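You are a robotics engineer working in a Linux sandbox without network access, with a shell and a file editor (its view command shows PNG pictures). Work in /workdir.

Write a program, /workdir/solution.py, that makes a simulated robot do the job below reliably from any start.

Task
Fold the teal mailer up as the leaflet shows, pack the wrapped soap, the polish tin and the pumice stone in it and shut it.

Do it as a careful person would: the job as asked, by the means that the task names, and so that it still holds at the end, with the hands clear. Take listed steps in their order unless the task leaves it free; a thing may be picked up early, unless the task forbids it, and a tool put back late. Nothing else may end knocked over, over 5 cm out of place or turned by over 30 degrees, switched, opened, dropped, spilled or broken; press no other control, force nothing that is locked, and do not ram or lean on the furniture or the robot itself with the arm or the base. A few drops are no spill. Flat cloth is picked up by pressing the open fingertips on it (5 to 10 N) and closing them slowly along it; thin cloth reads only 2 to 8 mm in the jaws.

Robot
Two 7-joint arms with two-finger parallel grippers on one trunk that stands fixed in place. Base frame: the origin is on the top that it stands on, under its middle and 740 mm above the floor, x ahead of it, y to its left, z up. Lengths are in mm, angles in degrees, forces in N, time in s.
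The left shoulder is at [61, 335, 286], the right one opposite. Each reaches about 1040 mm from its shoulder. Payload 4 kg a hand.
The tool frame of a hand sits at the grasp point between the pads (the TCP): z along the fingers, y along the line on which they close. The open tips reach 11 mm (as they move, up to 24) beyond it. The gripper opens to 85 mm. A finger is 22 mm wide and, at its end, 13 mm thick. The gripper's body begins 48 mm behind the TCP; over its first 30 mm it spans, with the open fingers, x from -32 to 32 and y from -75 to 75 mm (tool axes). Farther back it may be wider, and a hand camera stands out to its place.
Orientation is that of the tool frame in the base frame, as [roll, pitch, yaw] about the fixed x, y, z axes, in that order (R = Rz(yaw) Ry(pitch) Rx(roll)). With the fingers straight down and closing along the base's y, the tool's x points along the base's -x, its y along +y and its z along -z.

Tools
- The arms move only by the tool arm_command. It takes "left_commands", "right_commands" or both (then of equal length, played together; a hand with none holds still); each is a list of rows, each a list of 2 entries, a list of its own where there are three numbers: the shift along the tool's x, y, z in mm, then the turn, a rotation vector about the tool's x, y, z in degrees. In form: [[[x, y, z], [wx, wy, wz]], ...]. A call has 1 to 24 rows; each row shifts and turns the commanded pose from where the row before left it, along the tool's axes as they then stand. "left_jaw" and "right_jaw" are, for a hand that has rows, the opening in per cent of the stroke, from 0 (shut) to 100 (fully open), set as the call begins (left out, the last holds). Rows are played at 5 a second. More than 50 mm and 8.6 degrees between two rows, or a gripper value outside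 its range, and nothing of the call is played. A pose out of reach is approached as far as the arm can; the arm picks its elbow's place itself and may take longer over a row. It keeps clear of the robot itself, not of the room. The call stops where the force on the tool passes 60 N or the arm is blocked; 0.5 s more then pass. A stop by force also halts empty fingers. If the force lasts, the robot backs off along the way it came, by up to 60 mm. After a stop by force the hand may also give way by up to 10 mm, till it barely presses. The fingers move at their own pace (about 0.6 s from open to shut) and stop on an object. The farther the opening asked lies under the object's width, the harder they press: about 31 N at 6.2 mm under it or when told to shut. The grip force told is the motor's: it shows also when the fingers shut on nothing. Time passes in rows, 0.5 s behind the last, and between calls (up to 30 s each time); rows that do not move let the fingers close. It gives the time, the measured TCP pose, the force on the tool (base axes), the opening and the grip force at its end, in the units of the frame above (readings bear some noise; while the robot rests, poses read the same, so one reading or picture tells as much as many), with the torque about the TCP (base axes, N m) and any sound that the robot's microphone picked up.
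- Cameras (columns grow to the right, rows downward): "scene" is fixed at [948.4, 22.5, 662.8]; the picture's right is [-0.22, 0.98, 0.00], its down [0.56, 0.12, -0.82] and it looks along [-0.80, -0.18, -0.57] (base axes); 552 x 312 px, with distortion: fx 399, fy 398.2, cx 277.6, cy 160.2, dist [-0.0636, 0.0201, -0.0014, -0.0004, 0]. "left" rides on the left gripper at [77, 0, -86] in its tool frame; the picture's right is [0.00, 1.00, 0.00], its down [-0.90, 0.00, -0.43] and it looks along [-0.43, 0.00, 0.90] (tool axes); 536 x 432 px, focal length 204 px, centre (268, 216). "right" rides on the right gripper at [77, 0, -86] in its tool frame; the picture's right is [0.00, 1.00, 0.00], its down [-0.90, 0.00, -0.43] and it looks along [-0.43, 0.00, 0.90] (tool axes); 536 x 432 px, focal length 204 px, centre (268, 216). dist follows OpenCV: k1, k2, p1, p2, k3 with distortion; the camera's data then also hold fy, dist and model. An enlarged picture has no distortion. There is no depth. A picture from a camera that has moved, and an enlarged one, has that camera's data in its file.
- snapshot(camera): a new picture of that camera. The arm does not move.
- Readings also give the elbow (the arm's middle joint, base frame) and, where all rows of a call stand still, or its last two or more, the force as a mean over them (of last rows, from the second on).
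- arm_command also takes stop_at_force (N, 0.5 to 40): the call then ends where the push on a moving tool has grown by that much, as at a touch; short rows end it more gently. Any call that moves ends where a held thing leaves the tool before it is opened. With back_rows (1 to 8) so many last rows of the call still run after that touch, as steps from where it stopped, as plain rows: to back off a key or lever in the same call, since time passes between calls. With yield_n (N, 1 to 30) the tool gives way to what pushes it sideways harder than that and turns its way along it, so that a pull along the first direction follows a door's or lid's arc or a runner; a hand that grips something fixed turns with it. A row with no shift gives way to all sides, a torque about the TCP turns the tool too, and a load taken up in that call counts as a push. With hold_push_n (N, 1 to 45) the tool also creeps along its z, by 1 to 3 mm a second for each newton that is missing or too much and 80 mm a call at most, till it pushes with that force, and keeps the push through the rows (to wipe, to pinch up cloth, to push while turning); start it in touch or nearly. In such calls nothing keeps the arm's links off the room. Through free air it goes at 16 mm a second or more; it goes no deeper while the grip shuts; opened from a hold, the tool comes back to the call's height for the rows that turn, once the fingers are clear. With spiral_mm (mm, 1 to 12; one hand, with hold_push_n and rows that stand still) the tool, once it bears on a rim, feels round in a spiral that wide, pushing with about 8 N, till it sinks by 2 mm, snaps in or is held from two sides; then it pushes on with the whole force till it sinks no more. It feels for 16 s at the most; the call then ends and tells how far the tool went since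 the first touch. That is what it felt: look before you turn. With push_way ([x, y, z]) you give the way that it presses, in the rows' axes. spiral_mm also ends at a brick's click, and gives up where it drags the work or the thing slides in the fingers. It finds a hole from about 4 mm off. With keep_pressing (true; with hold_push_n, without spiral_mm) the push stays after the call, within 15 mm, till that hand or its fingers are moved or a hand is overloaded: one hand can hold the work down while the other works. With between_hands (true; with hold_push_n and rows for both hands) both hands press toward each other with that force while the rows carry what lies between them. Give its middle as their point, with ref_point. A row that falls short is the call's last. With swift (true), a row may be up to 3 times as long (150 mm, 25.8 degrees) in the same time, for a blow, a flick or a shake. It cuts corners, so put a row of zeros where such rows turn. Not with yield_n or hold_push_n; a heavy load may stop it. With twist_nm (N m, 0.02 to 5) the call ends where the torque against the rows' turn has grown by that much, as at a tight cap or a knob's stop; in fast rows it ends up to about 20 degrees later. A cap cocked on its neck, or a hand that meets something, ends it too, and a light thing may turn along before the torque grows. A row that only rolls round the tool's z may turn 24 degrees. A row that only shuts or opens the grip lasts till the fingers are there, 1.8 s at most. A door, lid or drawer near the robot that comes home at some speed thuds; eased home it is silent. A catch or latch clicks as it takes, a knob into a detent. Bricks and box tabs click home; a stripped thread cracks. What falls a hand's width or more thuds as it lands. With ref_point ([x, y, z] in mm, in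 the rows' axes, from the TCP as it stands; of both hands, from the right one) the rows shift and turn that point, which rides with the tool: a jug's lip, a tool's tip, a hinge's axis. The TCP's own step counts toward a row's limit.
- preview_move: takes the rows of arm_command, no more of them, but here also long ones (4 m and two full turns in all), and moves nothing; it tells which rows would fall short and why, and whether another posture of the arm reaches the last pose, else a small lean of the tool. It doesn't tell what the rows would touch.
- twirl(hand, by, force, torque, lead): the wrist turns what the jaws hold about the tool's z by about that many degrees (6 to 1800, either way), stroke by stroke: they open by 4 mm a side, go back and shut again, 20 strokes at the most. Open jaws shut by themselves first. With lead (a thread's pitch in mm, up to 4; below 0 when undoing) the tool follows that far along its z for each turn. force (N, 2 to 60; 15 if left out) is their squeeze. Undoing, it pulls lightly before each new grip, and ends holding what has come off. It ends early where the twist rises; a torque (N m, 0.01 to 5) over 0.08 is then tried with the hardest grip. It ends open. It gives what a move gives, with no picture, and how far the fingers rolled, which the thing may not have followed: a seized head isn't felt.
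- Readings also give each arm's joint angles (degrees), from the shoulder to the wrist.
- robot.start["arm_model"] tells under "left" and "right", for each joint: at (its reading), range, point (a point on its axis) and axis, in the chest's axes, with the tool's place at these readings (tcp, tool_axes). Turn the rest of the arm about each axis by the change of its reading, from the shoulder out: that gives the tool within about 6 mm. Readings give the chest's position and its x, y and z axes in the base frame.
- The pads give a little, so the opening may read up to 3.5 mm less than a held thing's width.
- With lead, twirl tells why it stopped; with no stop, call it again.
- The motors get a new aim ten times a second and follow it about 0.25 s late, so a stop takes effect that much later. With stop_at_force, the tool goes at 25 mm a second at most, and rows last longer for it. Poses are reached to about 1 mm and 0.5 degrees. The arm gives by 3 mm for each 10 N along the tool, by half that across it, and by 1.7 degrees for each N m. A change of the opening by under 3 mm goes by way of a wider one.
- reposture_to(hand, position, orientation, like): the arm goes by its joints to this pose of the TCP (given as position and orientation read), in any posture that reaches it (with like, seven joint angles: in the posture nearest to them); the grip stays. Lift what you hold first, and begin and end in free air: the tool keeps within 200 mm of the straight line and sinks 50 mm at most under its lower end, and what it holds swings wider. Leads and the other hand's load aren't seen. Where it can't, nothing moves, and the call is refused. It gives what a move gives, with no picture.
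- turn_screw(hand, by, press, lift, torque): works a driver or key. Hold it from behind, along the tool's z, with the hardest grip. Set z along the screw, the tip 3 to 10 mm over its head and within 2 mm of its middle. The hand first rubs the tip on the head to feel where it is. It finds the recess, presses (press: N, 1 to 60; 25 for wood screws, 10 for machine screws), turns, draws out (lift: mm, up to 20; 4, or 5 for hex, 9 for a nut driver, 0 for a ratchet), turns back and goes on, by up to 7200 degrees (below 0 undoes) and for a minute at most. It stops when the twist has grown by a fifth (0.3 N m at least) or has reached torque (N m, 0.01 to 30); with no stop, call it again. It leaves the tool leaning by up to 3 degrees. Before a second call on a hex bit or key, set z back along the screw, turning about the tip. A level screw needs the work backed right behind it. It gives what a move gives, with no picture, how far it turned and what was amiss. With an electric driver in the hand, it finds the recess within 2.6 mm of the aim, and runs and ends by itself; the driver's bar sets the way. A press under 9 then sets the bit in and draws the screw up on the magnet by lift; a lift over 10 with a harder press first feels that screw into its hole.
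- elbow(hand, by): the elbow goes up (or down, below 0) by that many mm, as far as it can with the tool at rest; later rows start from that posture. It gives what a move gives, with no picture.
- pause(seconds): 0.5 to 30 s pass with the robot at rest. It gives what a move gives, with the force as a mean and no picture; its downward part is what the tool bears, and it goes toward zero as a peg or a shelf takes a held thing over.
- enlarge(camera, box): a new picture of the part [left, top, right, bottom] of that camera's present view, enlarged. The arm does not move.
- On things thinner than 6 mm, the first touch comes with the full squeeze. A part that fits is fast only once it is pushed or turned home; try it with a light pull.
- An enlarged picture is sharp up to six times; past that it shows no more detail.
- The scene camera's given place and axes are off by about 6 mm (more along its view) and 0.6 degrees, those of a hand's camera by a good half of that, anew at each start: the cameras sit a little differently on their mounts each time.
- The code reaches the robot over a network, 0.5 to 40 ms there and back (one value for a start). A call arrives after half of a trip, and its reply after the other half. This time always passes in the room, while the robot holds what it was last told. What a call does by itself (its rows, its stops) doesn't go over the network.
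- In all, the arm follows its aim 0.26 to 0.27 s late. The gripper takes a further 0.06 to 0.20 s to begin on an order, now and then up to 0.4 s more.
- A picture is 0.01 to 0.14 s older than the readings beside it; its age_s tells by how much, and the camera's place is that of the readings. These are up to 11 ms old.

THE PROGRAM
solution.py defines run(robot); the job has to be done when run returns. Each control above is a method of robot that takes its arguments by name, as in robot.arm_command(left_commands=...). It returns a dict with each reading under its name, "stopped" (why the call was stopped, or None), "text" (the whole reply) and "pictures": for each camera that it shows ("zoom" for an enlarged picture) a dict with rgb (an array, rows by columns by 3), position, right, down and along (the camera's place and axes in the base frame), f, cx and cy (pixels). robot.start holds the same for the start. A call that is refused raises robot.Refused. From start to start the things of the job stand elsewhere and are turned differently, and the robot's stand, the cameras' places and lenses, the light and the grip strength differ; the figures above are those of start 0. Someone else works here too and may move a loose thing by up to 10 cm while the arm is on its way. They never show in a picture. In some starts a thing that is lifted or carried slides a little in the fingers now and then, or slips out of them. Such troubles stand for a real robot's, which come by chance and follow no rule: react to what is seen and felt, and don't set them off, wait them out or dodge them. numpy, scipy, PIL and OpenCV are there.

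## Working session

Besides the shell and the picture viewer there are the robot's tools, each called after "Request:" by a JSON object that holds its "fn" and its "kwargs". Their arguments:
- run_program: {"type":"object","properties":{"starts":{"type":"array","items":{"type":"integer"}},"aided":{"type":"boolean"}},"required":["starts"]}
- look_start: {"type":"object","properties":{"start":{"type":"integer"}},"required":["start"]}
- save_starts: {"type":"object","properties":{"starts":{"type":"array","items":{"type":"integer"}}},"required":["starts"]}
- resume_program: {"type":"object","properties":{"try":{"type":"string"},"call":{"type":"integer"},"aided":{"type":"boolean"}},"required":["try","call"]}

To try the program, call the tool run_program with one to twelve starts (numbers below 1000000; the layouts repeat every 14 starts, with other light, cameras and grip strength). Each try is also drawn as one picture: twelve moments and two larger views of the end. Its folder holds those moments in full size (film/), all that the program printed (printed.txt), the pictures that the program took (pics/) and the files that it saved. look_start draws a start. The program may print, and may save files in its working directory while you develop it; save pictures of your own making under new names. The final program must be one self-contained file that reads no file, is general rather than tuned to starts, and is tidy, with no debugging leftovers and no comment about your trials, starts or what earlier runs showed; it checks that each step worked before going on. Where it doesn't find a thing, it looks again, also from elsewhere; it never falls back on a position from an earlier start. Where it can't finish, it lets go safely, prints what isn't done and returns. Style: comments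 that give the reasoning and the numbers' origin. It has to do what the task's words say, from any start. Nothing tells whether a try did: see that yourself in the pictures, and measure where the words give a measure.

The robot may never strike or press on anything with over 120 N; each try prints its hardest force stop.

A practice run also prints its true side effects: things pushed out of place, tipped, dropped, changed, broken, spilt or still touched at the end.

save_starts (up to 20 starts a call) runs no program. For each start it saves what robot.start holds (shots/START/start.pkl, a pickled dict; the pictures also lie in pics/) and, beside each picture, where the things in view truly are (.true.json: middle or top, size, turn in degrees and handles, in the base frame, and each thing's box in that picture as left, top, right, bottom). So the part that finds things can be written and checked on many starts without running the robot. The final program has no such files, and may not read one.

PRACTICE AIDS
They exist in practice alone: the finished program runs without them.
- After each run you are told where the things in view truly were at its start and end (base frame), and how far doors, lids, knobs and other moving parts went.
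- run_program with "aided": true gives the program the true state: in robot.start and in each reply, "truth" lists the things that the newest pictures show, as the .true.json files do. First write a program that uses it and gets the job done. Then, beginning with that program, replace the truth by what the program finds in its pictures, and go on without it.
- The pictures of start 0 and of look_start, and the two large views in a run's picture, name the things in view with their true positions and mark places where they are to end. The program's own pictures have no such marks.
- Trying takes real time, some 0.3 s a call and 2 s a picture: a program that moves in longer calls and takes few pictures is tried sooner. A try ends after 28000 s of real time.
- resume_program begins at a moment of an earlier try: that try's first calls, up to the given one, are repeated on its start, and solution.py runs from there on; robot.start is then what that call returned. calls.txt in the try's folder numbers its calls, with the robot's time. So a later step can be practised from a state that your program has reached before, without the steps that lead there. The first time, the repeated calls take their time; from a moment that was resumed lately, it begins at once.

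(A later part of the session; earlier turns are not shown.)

Request:
{"fn": "run_program", "kwargs": {"starts": [7,8,9,10,11,12,13], "aided": true}}

```text
start 7: the program ran to its end; ended at 34 s after 32 calls; force stops 0; side effects: none; picture: runs/056_start7/film.png
truly, at the start (base frame, mm): teal mailer middle [165.0, -195.0, 2.0], turned 46.0 degrees; wrapped soap middle [381.0, 53.0, 9.0], turned 139.0 degrees; teal mailer inside top [163.0, -192.0, 3.0], turned 46.0 degrees; polish tin middle [139.0, 210.0, 9.0], turned 126.0 degrees; pumice stone middle [242.0, 47.0, 9.0], turned -80.0 degrees; heating element middle [388.0, 170.0, 68.0], turned 45.0 degrees; heating element middle [434.0, 216.0, 68.0], turned 45.0 degrees; rod thermostat middle [350.0, 252.0, 79.0], turned 45.0 degrees; clamp bar middle [463.0, 136.0, 14.0], turned 45.0 degrees; terminal cap middle [487.0, 71.0, 13.0], turned 45.0 degrees; terminal cap middle [526.0, 110.0, 13.0], turned 45.0 degrees; anode seal middle [526.0, 202.0, 16.0], turned 45.0 degrees; brass thumb nut middle [572.0, 156.0, 18.0], turned 45.0 degrees; anode rod middle [413.0, 308.0, 60.0], turned 45.0 degrees; heater flange middle [622.0, 291.0, 94.0], turned 45.0 degrees; teal mailer right inner wall middle [306.0, -51.0, 2.0], turned to 0.0 degrees (shut 90.0, open 0.0)
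truly, at the end (base frame, mm): teal mailer middle [165.0, -195.0, 2.0], turned 46.0 degrees; wrapped soap middle [381.0, 53.0, 9.0], turned 139.0 degrees; teal mailer inside top [163.0, -192.0, 3.0], turned 46.0 degrees; polish tin middle [139.0, 210.0, 9.0], turned 126.0 degrees; pumice stone middle [242.0, 47.0, 9.0], turned -80.0 degrees; rod thermostat middle [350.0, 252.0, 79.0], turned 45.0 degrees; heating element middle [388.0, 170.0, 68.0], turned 45.0 degrees; teal mailer right outer wall middle [259.0, -99.0, 2.0], turned to 0.0 degrees (shut 90.0, open 0.0); teal mailer right back ear middle [191.0, -46.0, 2.0], turned to 0.0 degrees (shut 90.0, open 0.0); teal mailer right wall top middle [283.0, -75.0, 2.0], turned to 0.0 degrees (shut 90.0, open 0.0); heating element middle [434.0, 216.0, 68.0], turned 45.0 degrees; teal mailer right inner wall middle [306.0, -51.0, 2.0], turned to 0.0 degrees (shut 90.0, open 0.0); teal mailer right front ear middle [314.0, -165.0, 2.0], turned to -0.0 degrees (shut 90.0, open 0.0); teal mailer back wall middle [103.0, -134.0, 2.0], turned to -0.0 degrees (shut 90.0, open 0.0); teal mailer front wall middle [227.0, -256.0, 2.0], turned to -0.0 degrees (shut 90.0, open 0.0); teal mailer right lid wing middle [122.0, 8.0, 2.0], turned to 0.0 degrees (shut 90.0, open 0.0)
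truly, parts that move: teal mailer right inner wall turns from 90 (shut) to 0 (open) degrees: 0 at the start, 0 to 0 on the way, 0 at the end; teal mailer right outer wall turns from 90 (shut) to 0 (open) degrees: 0 at the start, 0 to 0 on the way, 0 at the end; teal mailer right front ear turns from 90 (shut) to 0 (open) degrees: -0 at the start, -0 to -0 on the way, -0 at the end; teal mailer right wall top turns from 90 (shut) to 0 (open) degrees: 0 at the start, 0 to 0 on the way, 0 at the end; teal mailer front wall turns from 90 (shut) to 0 (open) degrees: -0 at the start, -0 to -0 on the way, -0 at the end; teal mailer right back ear turns from 90 (shut) to 0 (open) degrees: 0 at the start, 0 to 0 on the way, 0 at the end; teal mailer back wall turns from 90 (shut) to 0 (open) degrees: -0 at the start, -0 to -0 on the way, -0 at the end; teal mailer right lid wing turns from 90 (shut) to 0 (open) degrees: 0 at the start, 0 to 0 on the way, 0 at the end
M [0.9 0.7] -0.31 edge -45.0 363 views 10 t 33.8 cpu 7
[('wrapped soap', [1.0, 1.0]), ('polish tin', [1.0, 0.0]), ('pumice stone', [-1.0, -1.0])]

start 8: the program ran to its end; ended at 35 s after 35 calls; force stops 0; side effects: none; picture: runs/056_start8/film.png
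truly, at the start (base frame, mm): teal mailer middle [213.0, -69.0, 2.0], turned 106.0 degrees; wrapped soap middle [300.0, 222.0, 9.0], turned -36.0 degrees; teal mailer inside top [209.0, -70.0, 3.0], turned 106.0 degrees; polish tin middle [181.0, 285.0, 9.0], turned 132.0 degrees; pumice stone middle [47.0, 163.0, 9.0], turned -20.0 degrees; brass thumb nut middle [295.0, 515.0, 18.0], turned 90.0 degrees; terminal cap middle [295.0, 450.0, 13.0], turned 90.0 degrees; terminal cap middle [295.0, 395.0, 13.0], turned 90.0 degrees; teal mailer front wall middle [296.0, -44.0, 2.0], turned to 0.0 degrees (shut 90.0, open 0.0); teal mailer left front ear middle [330.0, -164.0, 2.0], turned to -0.0 degrees (shut 90.0, open 0.0); clamp bar middle [232.0, 423.0, 14.0], turned 90.0 degrees; anode seal middle [230.0, 515.0, 16.0], turned 90.0 degrees; teal mailer right front ear middle [260.0, 75.0, 2.0], turned to -0.0 degrees (shut 90.0, open 0.0); heating element middle [155.0, 460.0, 68.0], turned 90.0 degrees; heater flange middle [235.0, 645.0, 94.0], turned 90.0 degrees; teal mailer left outer wall middle [251.0, -197.0, 2.0], turned to -0.0 degrees (shut 90.0, open 0.0)
truly, at the end (base frame, mm): teal mailer middle [213.0, -69.0, 2.0], turned 106.0 degrees; wrapped soap middle [300.0, 222.0, 9.0], turned -36.0 degrees; teal mailer inside top [209.0, -70.0, 3.0], turned 106.0 degrees; polish tin middle [181.0, 285.0, 9.0], turned 132.0 degrees; pumice stone middle [47.0, 163.0, 9.0], turned -20.0 degrees; teal mailer back wall middle [129.0, -93.0, 2.0], turned to -0.0 degrees (shut 90.0, open 0.0); teal mailer front wall middle [296.0, -44.0, 2.0], turned to 0.0 degrees (shut 90.0, open 0.0); teal mailer left outer wall middle [251.0, -197.0, 2.0], turned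 to -0.0 degrees (shut 90.0, open 0.0); teal mailer right outer wall middle [175.0, 60.0, 2.0], turned to -0.0 degrees (shut 90.0, open 0.0); teal mailer left back ear middle [166.0, -212.0, 2.0], turned to 0.0 degrees (shut 90.0, open 0.0); teal mailer right back ear middle [96.0, 27.0, 2.0], turned to 0.0 degrees (shut 90.0, open 0.0); teal mailer left front ear middle [330.0, -164.0, 2.0], turned to -0.0 degrees (shut 90.0, open 0.0); teal mailer right front ear middle [260.0, 75.0, 2.0], turned to -0.0 degrees (shut 90.0, open 0.0); teal mailer lid middle [48.0, -117.0, 2.0], turned to -0.0 degrees (shut 90.0, open 0.0); teal mailer left wall top middle [260.0, -230.0, 2.0], turned to 0.0 degrees (shut 90.0, open 0.0); teal mailer right wall top middle [166.0, 93.0, 2.0], turned to 0.0 degrees (shut 90.0, open 0.0)
truly, parts that move: teal mailer front wall turns from 90 (shut) to 0 (open) degrees: 0 at the start, 0 to 0 on the way, 0 at the end; teal mailer left front ear turns from 90 (shut) to 0 (open) degrees: -0 at the start, -0 to -0 on the way, -0 at the end; teal mailer right front ear turns from 90 (shut) to 0 (open) degrees: -0 at the start, -0 to -0 on the way, -0 at the end; teal mailer left outer wall turns from 90 (shut) to 0 (open) degrees: -0 at the start, -0 to -0 on the way, -0 at the end; teal mailer left wall top turns from 90 (shut) to 0 (open) degrees: 0 at the start, 0 to 0 on the way, 0 at the end; teal mailer back wall turns from 90 (shut) to 0 (open) degrees: -0 at the start, -0 to -0 on the way, -0 at the end; teal mailer left back ear turns from 90 (shut) to 0 (open) degrees: 0 at the start, 0 to 0 on the way, 0 at the end; teal mailer left inner wall turns from 90 (shut) to 0 (open) degrees: 0 at the start, 0 to 0 on the way, 0 at the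 end
M [-0.5 -0.4] 0.2 edge 0.0 360 views 10 t 34.9 cpu 6
[('wrapped soap', [-1.0, -1.0]), ('polish tin', [0.0, -1.0]), ('pumice stone', [-2.0, 0.0])]

start 9: the program ran to its end; ended at 34 s after 34 calls; force stops 0; side effects: none; picture: runs/056_start9/film.png
truly, at the start (base frame, mm): teal mailer middle [246.0, -46.0, 2.0], turned 99.0 degrees; wrapped soap middle [321.0, 261.0, 9.0], turned 71.0 degrees; teal mailer inside top [242.0, -46.0, 3.0], turned 99.0 degrees; polish tin middle [195.0, 278.0, 9.0], turned -160.0 degrees; pumice stone middle [77.0, 170.0, 9.0], turned 172.0 degrees; teal mailer front wall middle [332.0, -32.0, 2.0], turned to 0.0 degrees (shut 90.0, open 0.0); teal mailer right front ear middle [311.0, 91.0, 2.0], turned to -0.0 degrees (shut 90.0, open 0.0); teal mailer right outer wall middle [225.0, 87.0, 2.0], turned to -0.0 degrees (shut 90.0, open 0.0); teal mailer left front ear middle [350.0, -155.0, 2.0], turned to -0.0 degrees (shut 90.0, open 0.0); teal mailer right wall top middle [219.0, 120.0, 2.0], turned to 0.0 degrees (shut 90.0, open 0.0); teal mailer right inner wall middle [214.0, 153.0, 2.0], turned to 0.0 degrees (shut 90.0, open 0.0); teal mailer left outer wall middle [267.0, -178.0, 2.0], turned to -0.0 degrees (shut 90.0, open 0.0); teal mailer back wall middle [160.0, -60.0, 2.0], turned to -0.0 degrees (shut 90.0, open 0.0); teal mailer right back ear middle [142.0, 64.0, 2.0], turned to 0.0 degrees (shut 90.0, open 0.0); terminal cap middle [295.0, 395.0, 13.0], turned 90.0 degrees; terminal cap middle [295.0, 450.0, 13.0], turned 90.0 degrees
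truly, at the end (base frame, mm): teal mailer middle [246.0, -46.0, 2.0], turned 99.0 degrees; wrapped soap middle [321.0, 261.0, 9.0], turned 71.0 degrees; teal mailer inside top [242.0, -46.0, 3.0], turned 99.0 degrees; polish tin middle [195.0, 278.0, 9.0], turned -160.0 degrees; pumice stone middle [77.0, 170.0, 9.0], turned 172.0 degrees; teal mailer back wall middle [160.0, -60.0, 2.0], turned to -0.0 degrees (shut 90.0, open 0.0); teal mailer right front ear middle [311.0, 91.0, 2.0], turned to -0.0 degrees (shut 90.0, open 0.0); teal mailer right outer wall middle [225.0, 87.0, 2.0], turned to -0.0 degrees (shut 90.0, open 0.0); teal mailer right back ear middle [142.0, 64.0, 2.0], turned to 0.0 degrees (shut 90.0, open 0.0); teal mailer front wall middle [332.0, -32.0, 2.0], turned to 0.0 degrees (shut 90.0, open 0.0); teal mailer right inner wall middle [214.0, 153.0, 2.0], turned to 0.0 degrees (shut 90.0, open 0.0); teal mailer right wall top middle [219.0, 120.0, 2.0], turned to 0.0 degrees (shut 90.0, open 0.0); teal mailer lid middle [76.0, -73.0, 2.0], turned to -0.0 degrees (shut 90.0, open 0.0); teal mailer left back ear middle [181.0, -183.0, 2.0], turned to 0.0 degrees (shut 90.0, open 0.0); teal mailer left outer wall middle [267.0, -178.0, 2.0], turned to -0.0 degrees (shut 90.0, open 0.0); teal mailer right lid wing middle [57.0, 40.0, 2.0], turned to 0.0 degrees (shut 90.0, open 0.0)
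truly, parts that move: teal mailer front wall turns from 90 (shut) to 0 (open) degrees: 0 at the start, 0 to 0 on the way, 0 at the end; teal mailer right front ear turns from 90 (shut) to 0 (open) degrees: -0 at the start, -0 to -0 on the way, -0 at the end; teal mailer right outer wall turns from 90 (shut) to 0 (open) degrees: -0 at the start, -0 to -0 on the way, -0 at the end; teal mailer left front ear turns from 90 (shut) to 0 (open) degrees: -0 at the start, -0 to -0 on the way, -0 at the end; teal mailer right wall top turns from 90 (shut) to 0 (open) degrees: 0 at the start, 0 to 0 on the way, 0 at the end; teal mailer right inner wall turns from 90 (shut) to 0 (open) degrees: 0 at the start, 0 to 0 on the way, 0 at the end; teal mailer left outer wall turns from 90 (shut) to 0 (open) degrees: -0 at the start, -0 to -0 on the way, -0 at the end; teal mailer back wall turns from 90 (shut) to 0 (open) degrees: -0 at the start, -0 to -0 on the way, -0 at the end
M [-0.9  0. ] 0.23 edge 0.0 363 views 10 t 34.0 cpu 6
[('wrapped soap', [-1.0, -1.0]), ('polish tin', [-1.0, -2.0]), ('pumice stone', [-2.0, 0.0])]

start 10: the program ran to its end; ended at 31 s after 29 calls; force stops 0; side effects: none; picture: runs/056_start10/film.png
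truly, at the start (base frame, mm): teal mailer middle [224.0, -34.0, 2.0], turned 100.0 degrees; wrapped soap middle [282.0, 247.0, 9.0], turned 126.0 degrees; teal mailer inside top [220.0, -35.0, 3.0], turned 100.0 degrees; polish tin middle [162.0, 271.0, 9.0], turned 180.0 degrees; pumice stone middle [54.0, 202.0, 9.0], turned 158.0 degrees; teal mailer front wall middle [309.0, -18.0, 2.0], turned to 0.0 degrees (shut 90.0, open 0.0); teal mailer right front ear middle [286.0, 104.0, 2.0], turned to -0.0 degrees (shut 90.0, open 0.0); heater flange middle [235.0, 645.0, 94.0], turned 90.0 degrees; teal mailer right outer wall middle [200.0, 98.0, 2.0], turned to -0.0 degrees (shut 90.0, open 0.0); brass thumb nut middle [295.0, 515.0, 18.0], turned 90.0 degrees; teal mailer left front ear middle [331.0, -141.0, 2.0], turned to -0.0 degrees (shut 90.0, open 0.0); teal mailer right wall top middle [194.0, 131.0, 2.0], turned to 0.0 degrees (shut 90.0, open 0.0); teal mailer right inner wall middle [187.0, 164.0, 2.0], turned to 0.0 degrees (shut 90.0, open 0.0); anode seal middle [230.0, 515.0, 16.0], turned 90.0 degrees; terminal cap middle [295.0, 450.0, 13.0], turned 90.0 degrees; teal mailer left outer wall middle [248.0, -166.0, 2.0], turned to -0.0 degrees (shut 90.0, open 0.0)
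truly, at the end (base frame, mm): teal mailer middle [224.0, -34.0, 2.0], turned 100.0 degrees; wrapped soap middle [282.0, 247.0, 9.0], turned 126.0 degrees; teal mailer inside top [220.0, -35.0, 3.0], turned 100.0 degrees; polish tin middle [162.0, 271.0, 9.0], turned 180.0 degrees; pumice stone middle [54.0, 202.0, 9.0], turned 158.0 degrees; teal mailer back wall middle [138.0, -50.0, 2.0], turned to -0.0 degrees (shut 90.0, open 0.0); teal mailer right outer wall middle [200.0, 98.0, 2.0], turned to -0.0 degrees (shut 90.0, open 0.0); teal mailer front wall middle [309.0, -18.0, 2.0], turned to 0.0 degrees (shut 90.0, open 0.0); teal mailer right back ear middle [117.0, 74.0, 2.0], turned to 0.0 degrees (shut 90.0, open 0.0); teal mailer right front ear middle [286.0, 104.0, 2.0], turned to -0.0 degrees (shut 90.0, open 0.0); teal mailer right wall top middle [194.0, 131.0, 2.0], turned to 0.0 degrees (shut 90.0, open 0.0); terminal cap middle [295.0, 395.0, 13.0], turned 90.0 degrees; teal mailer right inner wall middle [187.0, 164.0, 2.0], turned to 0.0 degrees (shut 90.0, open 0.0); teal mailer lid middle [54.0, -65.0, 2.0], turned to -0.0 degrees (shut 90.0, open 0.0); teal mailer left outer wall middle [248.0, -166.0, 2.0], turned to -0.0 degrees (shut 90.0, open 0.0); teal mailer left back ear middle [162.0, -172.0, 2.0], turned to 0.0 degrees (shut 90.0, open 0.0)
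truly, parts that move: teal mailer front wall turns from 90 (shut) to 0 (open) degrees: 0 at the start, 0 to 0 on the way, 0 at the end; teal mailer right front ear turns from 90 (shut) to 0 (open) degrees: -0 at the start, -0 to -0 on the way, -0 at the end; teal mailer right outer wall turns from 90 (shut) to 0 (open) degrees: -0 at the start, -0 to -0 on the way, -0 at the end; teal mailer left front ear turns from 90 (shut) to 0 (open) degrees: -0 at the start, -0 to -0 on the way, -0 at the end; teal mailer right wall top turns from 90 (shut) to 0 (open) degrees: 0 at the start, 0 to 0 on the way, 0 at the end; teal mailer right inner wall turns from 90 (shut) to 0 (open) degrees: 0 at the start, 0 to 0 on the way, 0 at the end; teal mailer left outer wall turns from 90 (shut) to 0 (open) degrees: -0 at the start, -0 to -0 on the way, -0 at the end; teal mailer left inner wall turns from 90 (shut) to 0 (open) degrees: 0 at the start, 0 to 0 on the way, 0 at the end
M [-0.1  0.6] 0.35 edge 0.0 364 views 10 t 30.8 cpu 7
[('wrapped soap', [0.0, 0.0]), ('polish tin', [1.0, 0.0]), ('pumice stone', [-1.0, 0.0])]

start 11: the program ran to its end; ended at 32 s after 29 calls; force stops 0; side effects: none; picture: runs/056_start11/film.png
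truly, at the start (base frame, mm): teal mailer middle [258.0, -1.0, 2.0], turned 102.0 degrees; wrapped soap middle [321.0, 319.0, 9.0], turned -66.0 degrees; teal mailer inside top [254.0, -2.0, 3.0], turned 102.0 degrees; polish tin middle [186.0, 361.0, 9.0], turned -163.0 degrees; pumice stone middle [4.0, 225.0, 9.0], turned -121.0 degrees; heater flange middle [285.0, 695.0, 94.0], turned 90.0 degrees; brass thumb nut middle [345.0, 565.0, 18.0], turned 90.0 degrees; teal mailer front wall middle [343.0, 16.0, 2.0], turned to 0.0 degrees (shut 90.0, open 0.0); teal mailer right front ear middle [316.0, 139.0, 2.0], turned to -0.0 degrees (shut 90.0, open 0.0); terminal cap middle [345.0, 500.0, 13.0], turned 90.0 degrees; anode seal middle [280.0, 565.0, 16.0], turned 90.0 degrees; teal mailer left front ear middle [367.0, -106.0, 2.0], turned to -0.0 degrees (shut 90.0, open 0.0); terminal cap middle [345.0, 445.0, 13.0], turned 90.0 degrees; clamp bar middle [282.0, 473.0, 14.0], turned 90.0 degrees; teal mailer right outer wall middle [231.0, 130.0, 2.0], turned to -0.0 degrees (shut 90.0, open 0.0); teal mailer right wall top middle [224.0, 163.0, 2.0], turned to 0.0 degrees (shut 90.0, open 0.0)
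truly, at the end (base frame, mm): teal mailer middle [258.0, -1.0, 2.0], turned 102.0 degrees; wrapped soap middle [321.0, 319.0, 9.0], turned -66.0 degrees; teal mailer inside top [254.0, -2.0, 3.0], turned 102.0 degrees; polish tin middle [186.0, 361.0, 9.0], turned -163.0 degrees; pumice stone middle [4.0, 225.0, 9.0], turned -121.0 degrees; teal mailer back wall middle [173.0, -19.0, 2.0], turned to -0.0 degrees (shut 90.0, open 0.0); teal mailer right outer wall middle [231.0, 130.0, 2.0], turned to -0.0 degrees (shut 90.0, open 0.0); teal mailer right back ear middle [149.0, 104.0, 2.0], turned to 0.0 degrees (shut 90.0, open 0.0); teal mailer right wall top middle [224.0, 163.0, 2.0], turned to 0.0 degrees (shut 90.0, open 0.0); teal mailer front wall middle [343.0, 16.0, 2.0], turned to 0.0 degrees (shut 90.0, open 0.0); teal mailer right front ear middle [316.0, 139.0, 2.0], turned to -0.0 degrees (shut 90.0, open 0.0); teal mailer right inner wall middle [217.0, 196.0, 2.0], turned to 0.0 degrees (shut 90.0, open 0.0); teal mailer lid middle [89.0, -36.0, 2.0], turned to -0.0 degrees (shut 90.0, open 0.0); teal mailer right lid wing middle [65.0, 76.0, 2.0], turned to 0.0 degrees (shut 90.0, open 0.0); teal mailer left outer wall middle [285.0, -132.0, 2.0], turned to -0.0 degrees (shut 90.0, open 0.0); teal mailer left back ear middle [199.0, -141.0, 2.0], turned to 0.0 degrees (shut 90.0, open 0.0)
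truly, parts that move: teal mailer front wall turns from 90 (shut) to 0 (open) degrees: 0 at the start, 0 to 0 on the way, 0 at the end; teal mailer right front ear turns from 90 (shut) to 0 (open) degrees: -0 at the start, -0 to -0 on the way, -0 at the end; teal mailer left front ear turns from 90 (shut) to 0 (open) degrees: -0 at the start, -0 to -0 on the way, -0 at the end; teal mailer right outer wall turns from 90 (shut) to 0 (open) degrees: -0 at the start, -0 to -0 on the way, -0 at the end; teal mailer right wall top turns from 90 (shut) to 0 (open) degrees: 0 at the start, 0 to 0 on the way, 0 at the end; teal mailer left inner wall turns from 90 (shut) to 0 (open) degrees: 0 at the start, 0 to 0 on the way, 0 at the end; teal mailer left wall top turns from 90 (shut) to 0 (open) degrees: 0 at the start, 0 to 0 on the way, 0 at the end; teal mailer left outer wall turns from 90 (shut) to 0 (open) degrees: -0 at the start, -0 to -0 on the way, -0 at the end
M [-0.7  0.2] -0.27 edge 0.0 411 views 10 t 31.8 cpu 6
[('wrapped soap', [0.0, -1.0]), ('polish tin', [0.0, 0.0]), ('pumice stone', [6.0, -5.0])]

start 12: the program ran to its end; ended at 33 s after 30 calls; force stops 0; side effects: none; picture: runs/056_start12/film.png
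truly, at the start (base frame, mm): teal mailer middle [185.0, -97.0, 2.0], turned 95.0 degrees; wrapped soap middle [213.0, 275.0, 9.0], turned -33.0 degrees; teal mailer inside top [181.0, -98.0, 3.0], turned 95.0 degrees; polish tin middle [24.0, 193.0, 9.0], turned -35.0 degrees; pumice stone middle [106.0, 217.0, 9.0], turned -79.0 degrees; teal mailer right front ear middle [259.0, 34.0, 2.0], turned to -0.0 degrees (shut 90.0, open 0.0); brass thumb nut middle [295.0, 515.0, 18.0], turned 90.0 degrees; terminal cap middle [295.0, 450.0, 13.0], turned 90.0 degrees; teal mailer front wall middle [271.0, -90.0, 2.0], turned to 0.0 degrees (shut 90.0, open 0.0); terminal cap middle [295.0, 395.0, 13.0], turned 90.0 degrees; teal mailer right outer wall middle [173.0, 36.0, 2.0], turned to -0.0 degrees (shut 90.0, open 0.0); teal mailer right wall top middle [170.0, 70.0, 2.0], turned to 0.0 degrees (shut 90.0, open 0.0); clamp bar middle [232.0, 423.0, 14.0], turned 90.0 degrees; teal mailer right inner wall middle [167.0, 103.0, 2.0], turned to 0.0 degrees (shut 90.0, open 0.0); anode seal middle [230.0, 515.0, 16.0], turned 90.0 degrees; heater flange middle [235.0, 645.0, 94.0], turned 90.0 degrees
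truly, at the end (base frame, mm): teal mailer middle [185.0, -97.0, 2.0], turned 95.0 degrees; wrapped soap middle [213.0, 275.0, 9.0], turned -33.0 degrees; teal mailer inside top [181.0, -98.0, 3.0], turned 95.0 degrees; polish tin middle [24.0, 193.0, 9.0], turned -35.0 degrees; pumice stone middle [106.0, 217.0, 9.0], turned -79.0 degrees; teal mailer front wall middle [271.0, -90.0, 2.0], turned to 0.0 degrees (shut 90.0, open 0.0); teal mailer right outer wall middle [173.0, 36.0, 2.0], turned to -0.0 degrees (shut 90.0, open 0.0); teal mailer back wall middle [98.0, -105.0, 2.0], turned to -0.0 degrees (shut 90.0, open 0.0); teal mailer right front ear middle [259.0, 34.0, 2.0], turned to -0.0 degrees (shut 90.0, open 0.0); teal mailer right wall top middle [170.0, 70.0, 2.0], turned to 0.0 degrees (shut 90.0, open 0.0); teal mailer right back ear middle [89.0, 20.0, 2.0], turned to 0.0 degrees (shut 90.0, open 0.0); teal mailer left outer wall middle [196.0, -231.0, 2.0], turned to -0.0 degrees (shut 90.0, open 0.0); teal mailer left front ear middle [281.0, -215.0, 2.0], turned to -0.0 degrees (shut 90.0, open 0.0); teal mailer right inner wall middle [167.0, 103.0, 2.0], turned to 0.0 degrees (shut 90.0, open 0.0); teal mailer left back ear middle [110.0, -229.0, 2.0], turned to 0.0 degrees (shut 90.0, open 0.0); teal mailer left wall top middle [199.0, -265.0, 2.0], turned to 0.0 degrees (shut 90.0, open 0.0)
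truly, parts that move: teal mailer right front ear turns from 90 (shut) to 0 (open) degrees: -0 at the start, -0 to -0 on the way, -0 at the end; teal mailer front wall turns from 90 (shut) to 0 (open) degrees: 0 at the start, 0 to 0 on the way, 0 at the end; teal mailer right outer wall turns from 90 (shut) to 0 (open) degrees: -0 at the start, -0 to -0 on the way, -0 at the end; teal mailer right wall top turns from 90 (shut) to 0 (open) degrees: 0 at the start, 0 to 0 on the way, 0 at the end; teal mailer right inner wall turns from 90 (shut) to 0 (open) degrees: 0 at the start, 0 to 0 on the way, 0 at the end; teal mailer left inner wall turns from 90 (shut) to 0 (open) degrees: 0 at the start, 0 to 0 on the way, 0 at the end; teal mailer left front ear turns from 90 (shut) to 0 (open) degrees: -0 at the start, -0 to -0 on the way, -0 at the end; teal mailer left outer wall turns from 90 (shut) to 0 (open) degrees: -0 at the start, -0 to -0 on the way, -0 at the end
M [-0.4 -0.6] 0.04 edge 0.5 360 views 10 t 32.9 cpu 7
[('wrapped soap', [0.0, -1.0]), ('polish tin', [0.0, -2.0]), ('pumice stone', [2.0, -8.0])]

start 13: the program ran to its end; ended at 32 s after 35 calls; force stops 0; side effects: none; picture: runs/056_start13/film.png
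truly, at the start (base frame, mm): teal mailer middle [270.0, -368.0, 2.0], turned 90.0 degrees; wrapped soap middle [262.0, -20.0, 9.0], turned -108.0 degrees; teal mailer inside top [266.0, -368.0, 3.0], turned 90.0 degrees; polish tin middle [148.0, 0.0, 9.0], turned -111.0 degrees; pumice stone middle [49.0, -110.0, 9.0], turned 4.0 degrees; teal mailer left front ear middle [356.0, -493.0, 2.0], turned to -0.0 degrees (shut 90.0, open 0.0); teal mailer left inner wall middle [270.0, -569.0, 2.0], turned to 0.0 degrees (shut 90.0, open 0.0); teal mailer left wall top middle [270.0, -536.0, 2.0], turned to 0.0 degrees (shut 90.0, open 0.0); teal mailer left outer wall middle [270.0, -502.0, 2.0], turned to -0.0 degrees (shut 90.0, open 0.0); ball finial middle [298.0, -738.0, 17.0], turned 90.0 degrees; teal mailer front wall middle [357.0, -368.0, 2.0], turned to -0.0 degrees (shut 90.0, open 0.0); ball finial middle [298.0, -798.0, 17.0], turned 90.0 degrees; teal mailer right front ear middle [356.0, -243.0, 2.0], turned to -0.0 degrees (shut 90.0, open 0.0); teal mailer left back ear middle [184.0, -493.0, 2.0], turned to 0.0 degrees (shut 90.0, open 0.0); teal mailer right inner wall middle [270.0, -167.0, 2.0], turned to 0.0 degrees (shut 90.0, open 0.0); teal mailer right wall top middle [270.0, -200.0, 2.0], turned to 0.0 degrees (shut 90.0, open 0.0)
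truly, at the end (base frame, mm): teal mailer middle [270.0, -368.0, 2.0], turned 90.0 degrees; wrapped soap middle [262.0, -20.0, 9.0], turned -108.0 degrees; teal mailer inside top [266.0, -368.0, 3.0], turned 90.0 degrees; polish tin middle [148.0, 0.0, 9.0], turned -111.0 degrees; pumice stone middle [49.0, -110.0, 9.0], turned 4.0 degrees; teal mailer right outer wall middle [270.0, -234.0, 2.0], turned to 0.0 degrees (shut 90.0, open 0.0); teal mailer right front ear middle [356.0, -243.0, 2.0], turned to -0.0 degrees (shut 90.0, open 0.0); teal mailer right wall top middle [270.0, -200.0, 2.0], turned to 0.0 degrees (shut 90.0, open 0.0); teal mailer front wall middle [357.0, -368.0, 2.0], turned to -0.0 degrees (shut 90.0, open 0.0); teal mailer right inner wall middle [270.0, -167.0, 2.0], turned to 0.0 degrees (shut 90.0, open 0.0); teal mailer right back ear middle [184.0, -243.0, 2.0], turned to 0.0 degrees (shut 90.0, open 0.0); teal mailer back wall middle [183.0, -368.0, 2.0], turned to -0.0 degrees (shut 90.0, open 0.0); heating element middle [155.0, 95.0, 68.0], turned 90.0 degrees; terminal cap middle [295.0, 95.0, 13.0], turned 90.0 degrees; teal mailer right lid wing middle [97.0, -254.0, 2.0], turned to 0.0 degrees (shut 90.0, open 0.0); teal mailer lid middle [98.0, -368.0, 2.0], turned to -0.0 degrees (shut 90.0, open 0.0)
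truly, parts that move: teal mailer left front ear turns from 90 (shut) to 0 (open) degrees: -0 at the start, -0 to -0 on the way, -0 at the end; teal mailer left inner wall turns from 90 (shut) to 0 (open) degrees: 0 at the start, 0 to 0 on the way, 0 at the end; teal mailer left wall top turns from 90 (shut) to 0 (open) degrees: 0 at the start, 0 to 0 on the way, 0 at the end; teal mailer left outer wall turns from 90 (shut) to 0 (open) degrees: -0 at the start, -0 to -0 on the way, -0 at the end; teal mailer front wall turns from 90 (shut) to 0 (open) degrees: -0 at the start, -0 to -0 on the way, -0 at the end; teal mailer right front ear turns from 90 (shut) to 0 (open) degrees: -0 at the start, -0 to -0 on the way, -0 at the end; teal mailer left back ear turns from 90 (shut) to 0 (open) degrees: 0 at the start, 0 to 0 on the way, 0 at the end; teal mailer right inner wall turns from 90 (shut) to 0 (open) degrees: 0 at the start, 0 to 0 on the way, 0 at the end
M [-0.5  0.1] -0.52 edge -0.5 371 views 10 t 32.0 cpu 6
[('wrapped soap', [3.0, -4.0]), ('polish tin', [4.0, 0.0]), ('pumice stone', [1.0, 3.0])]
```

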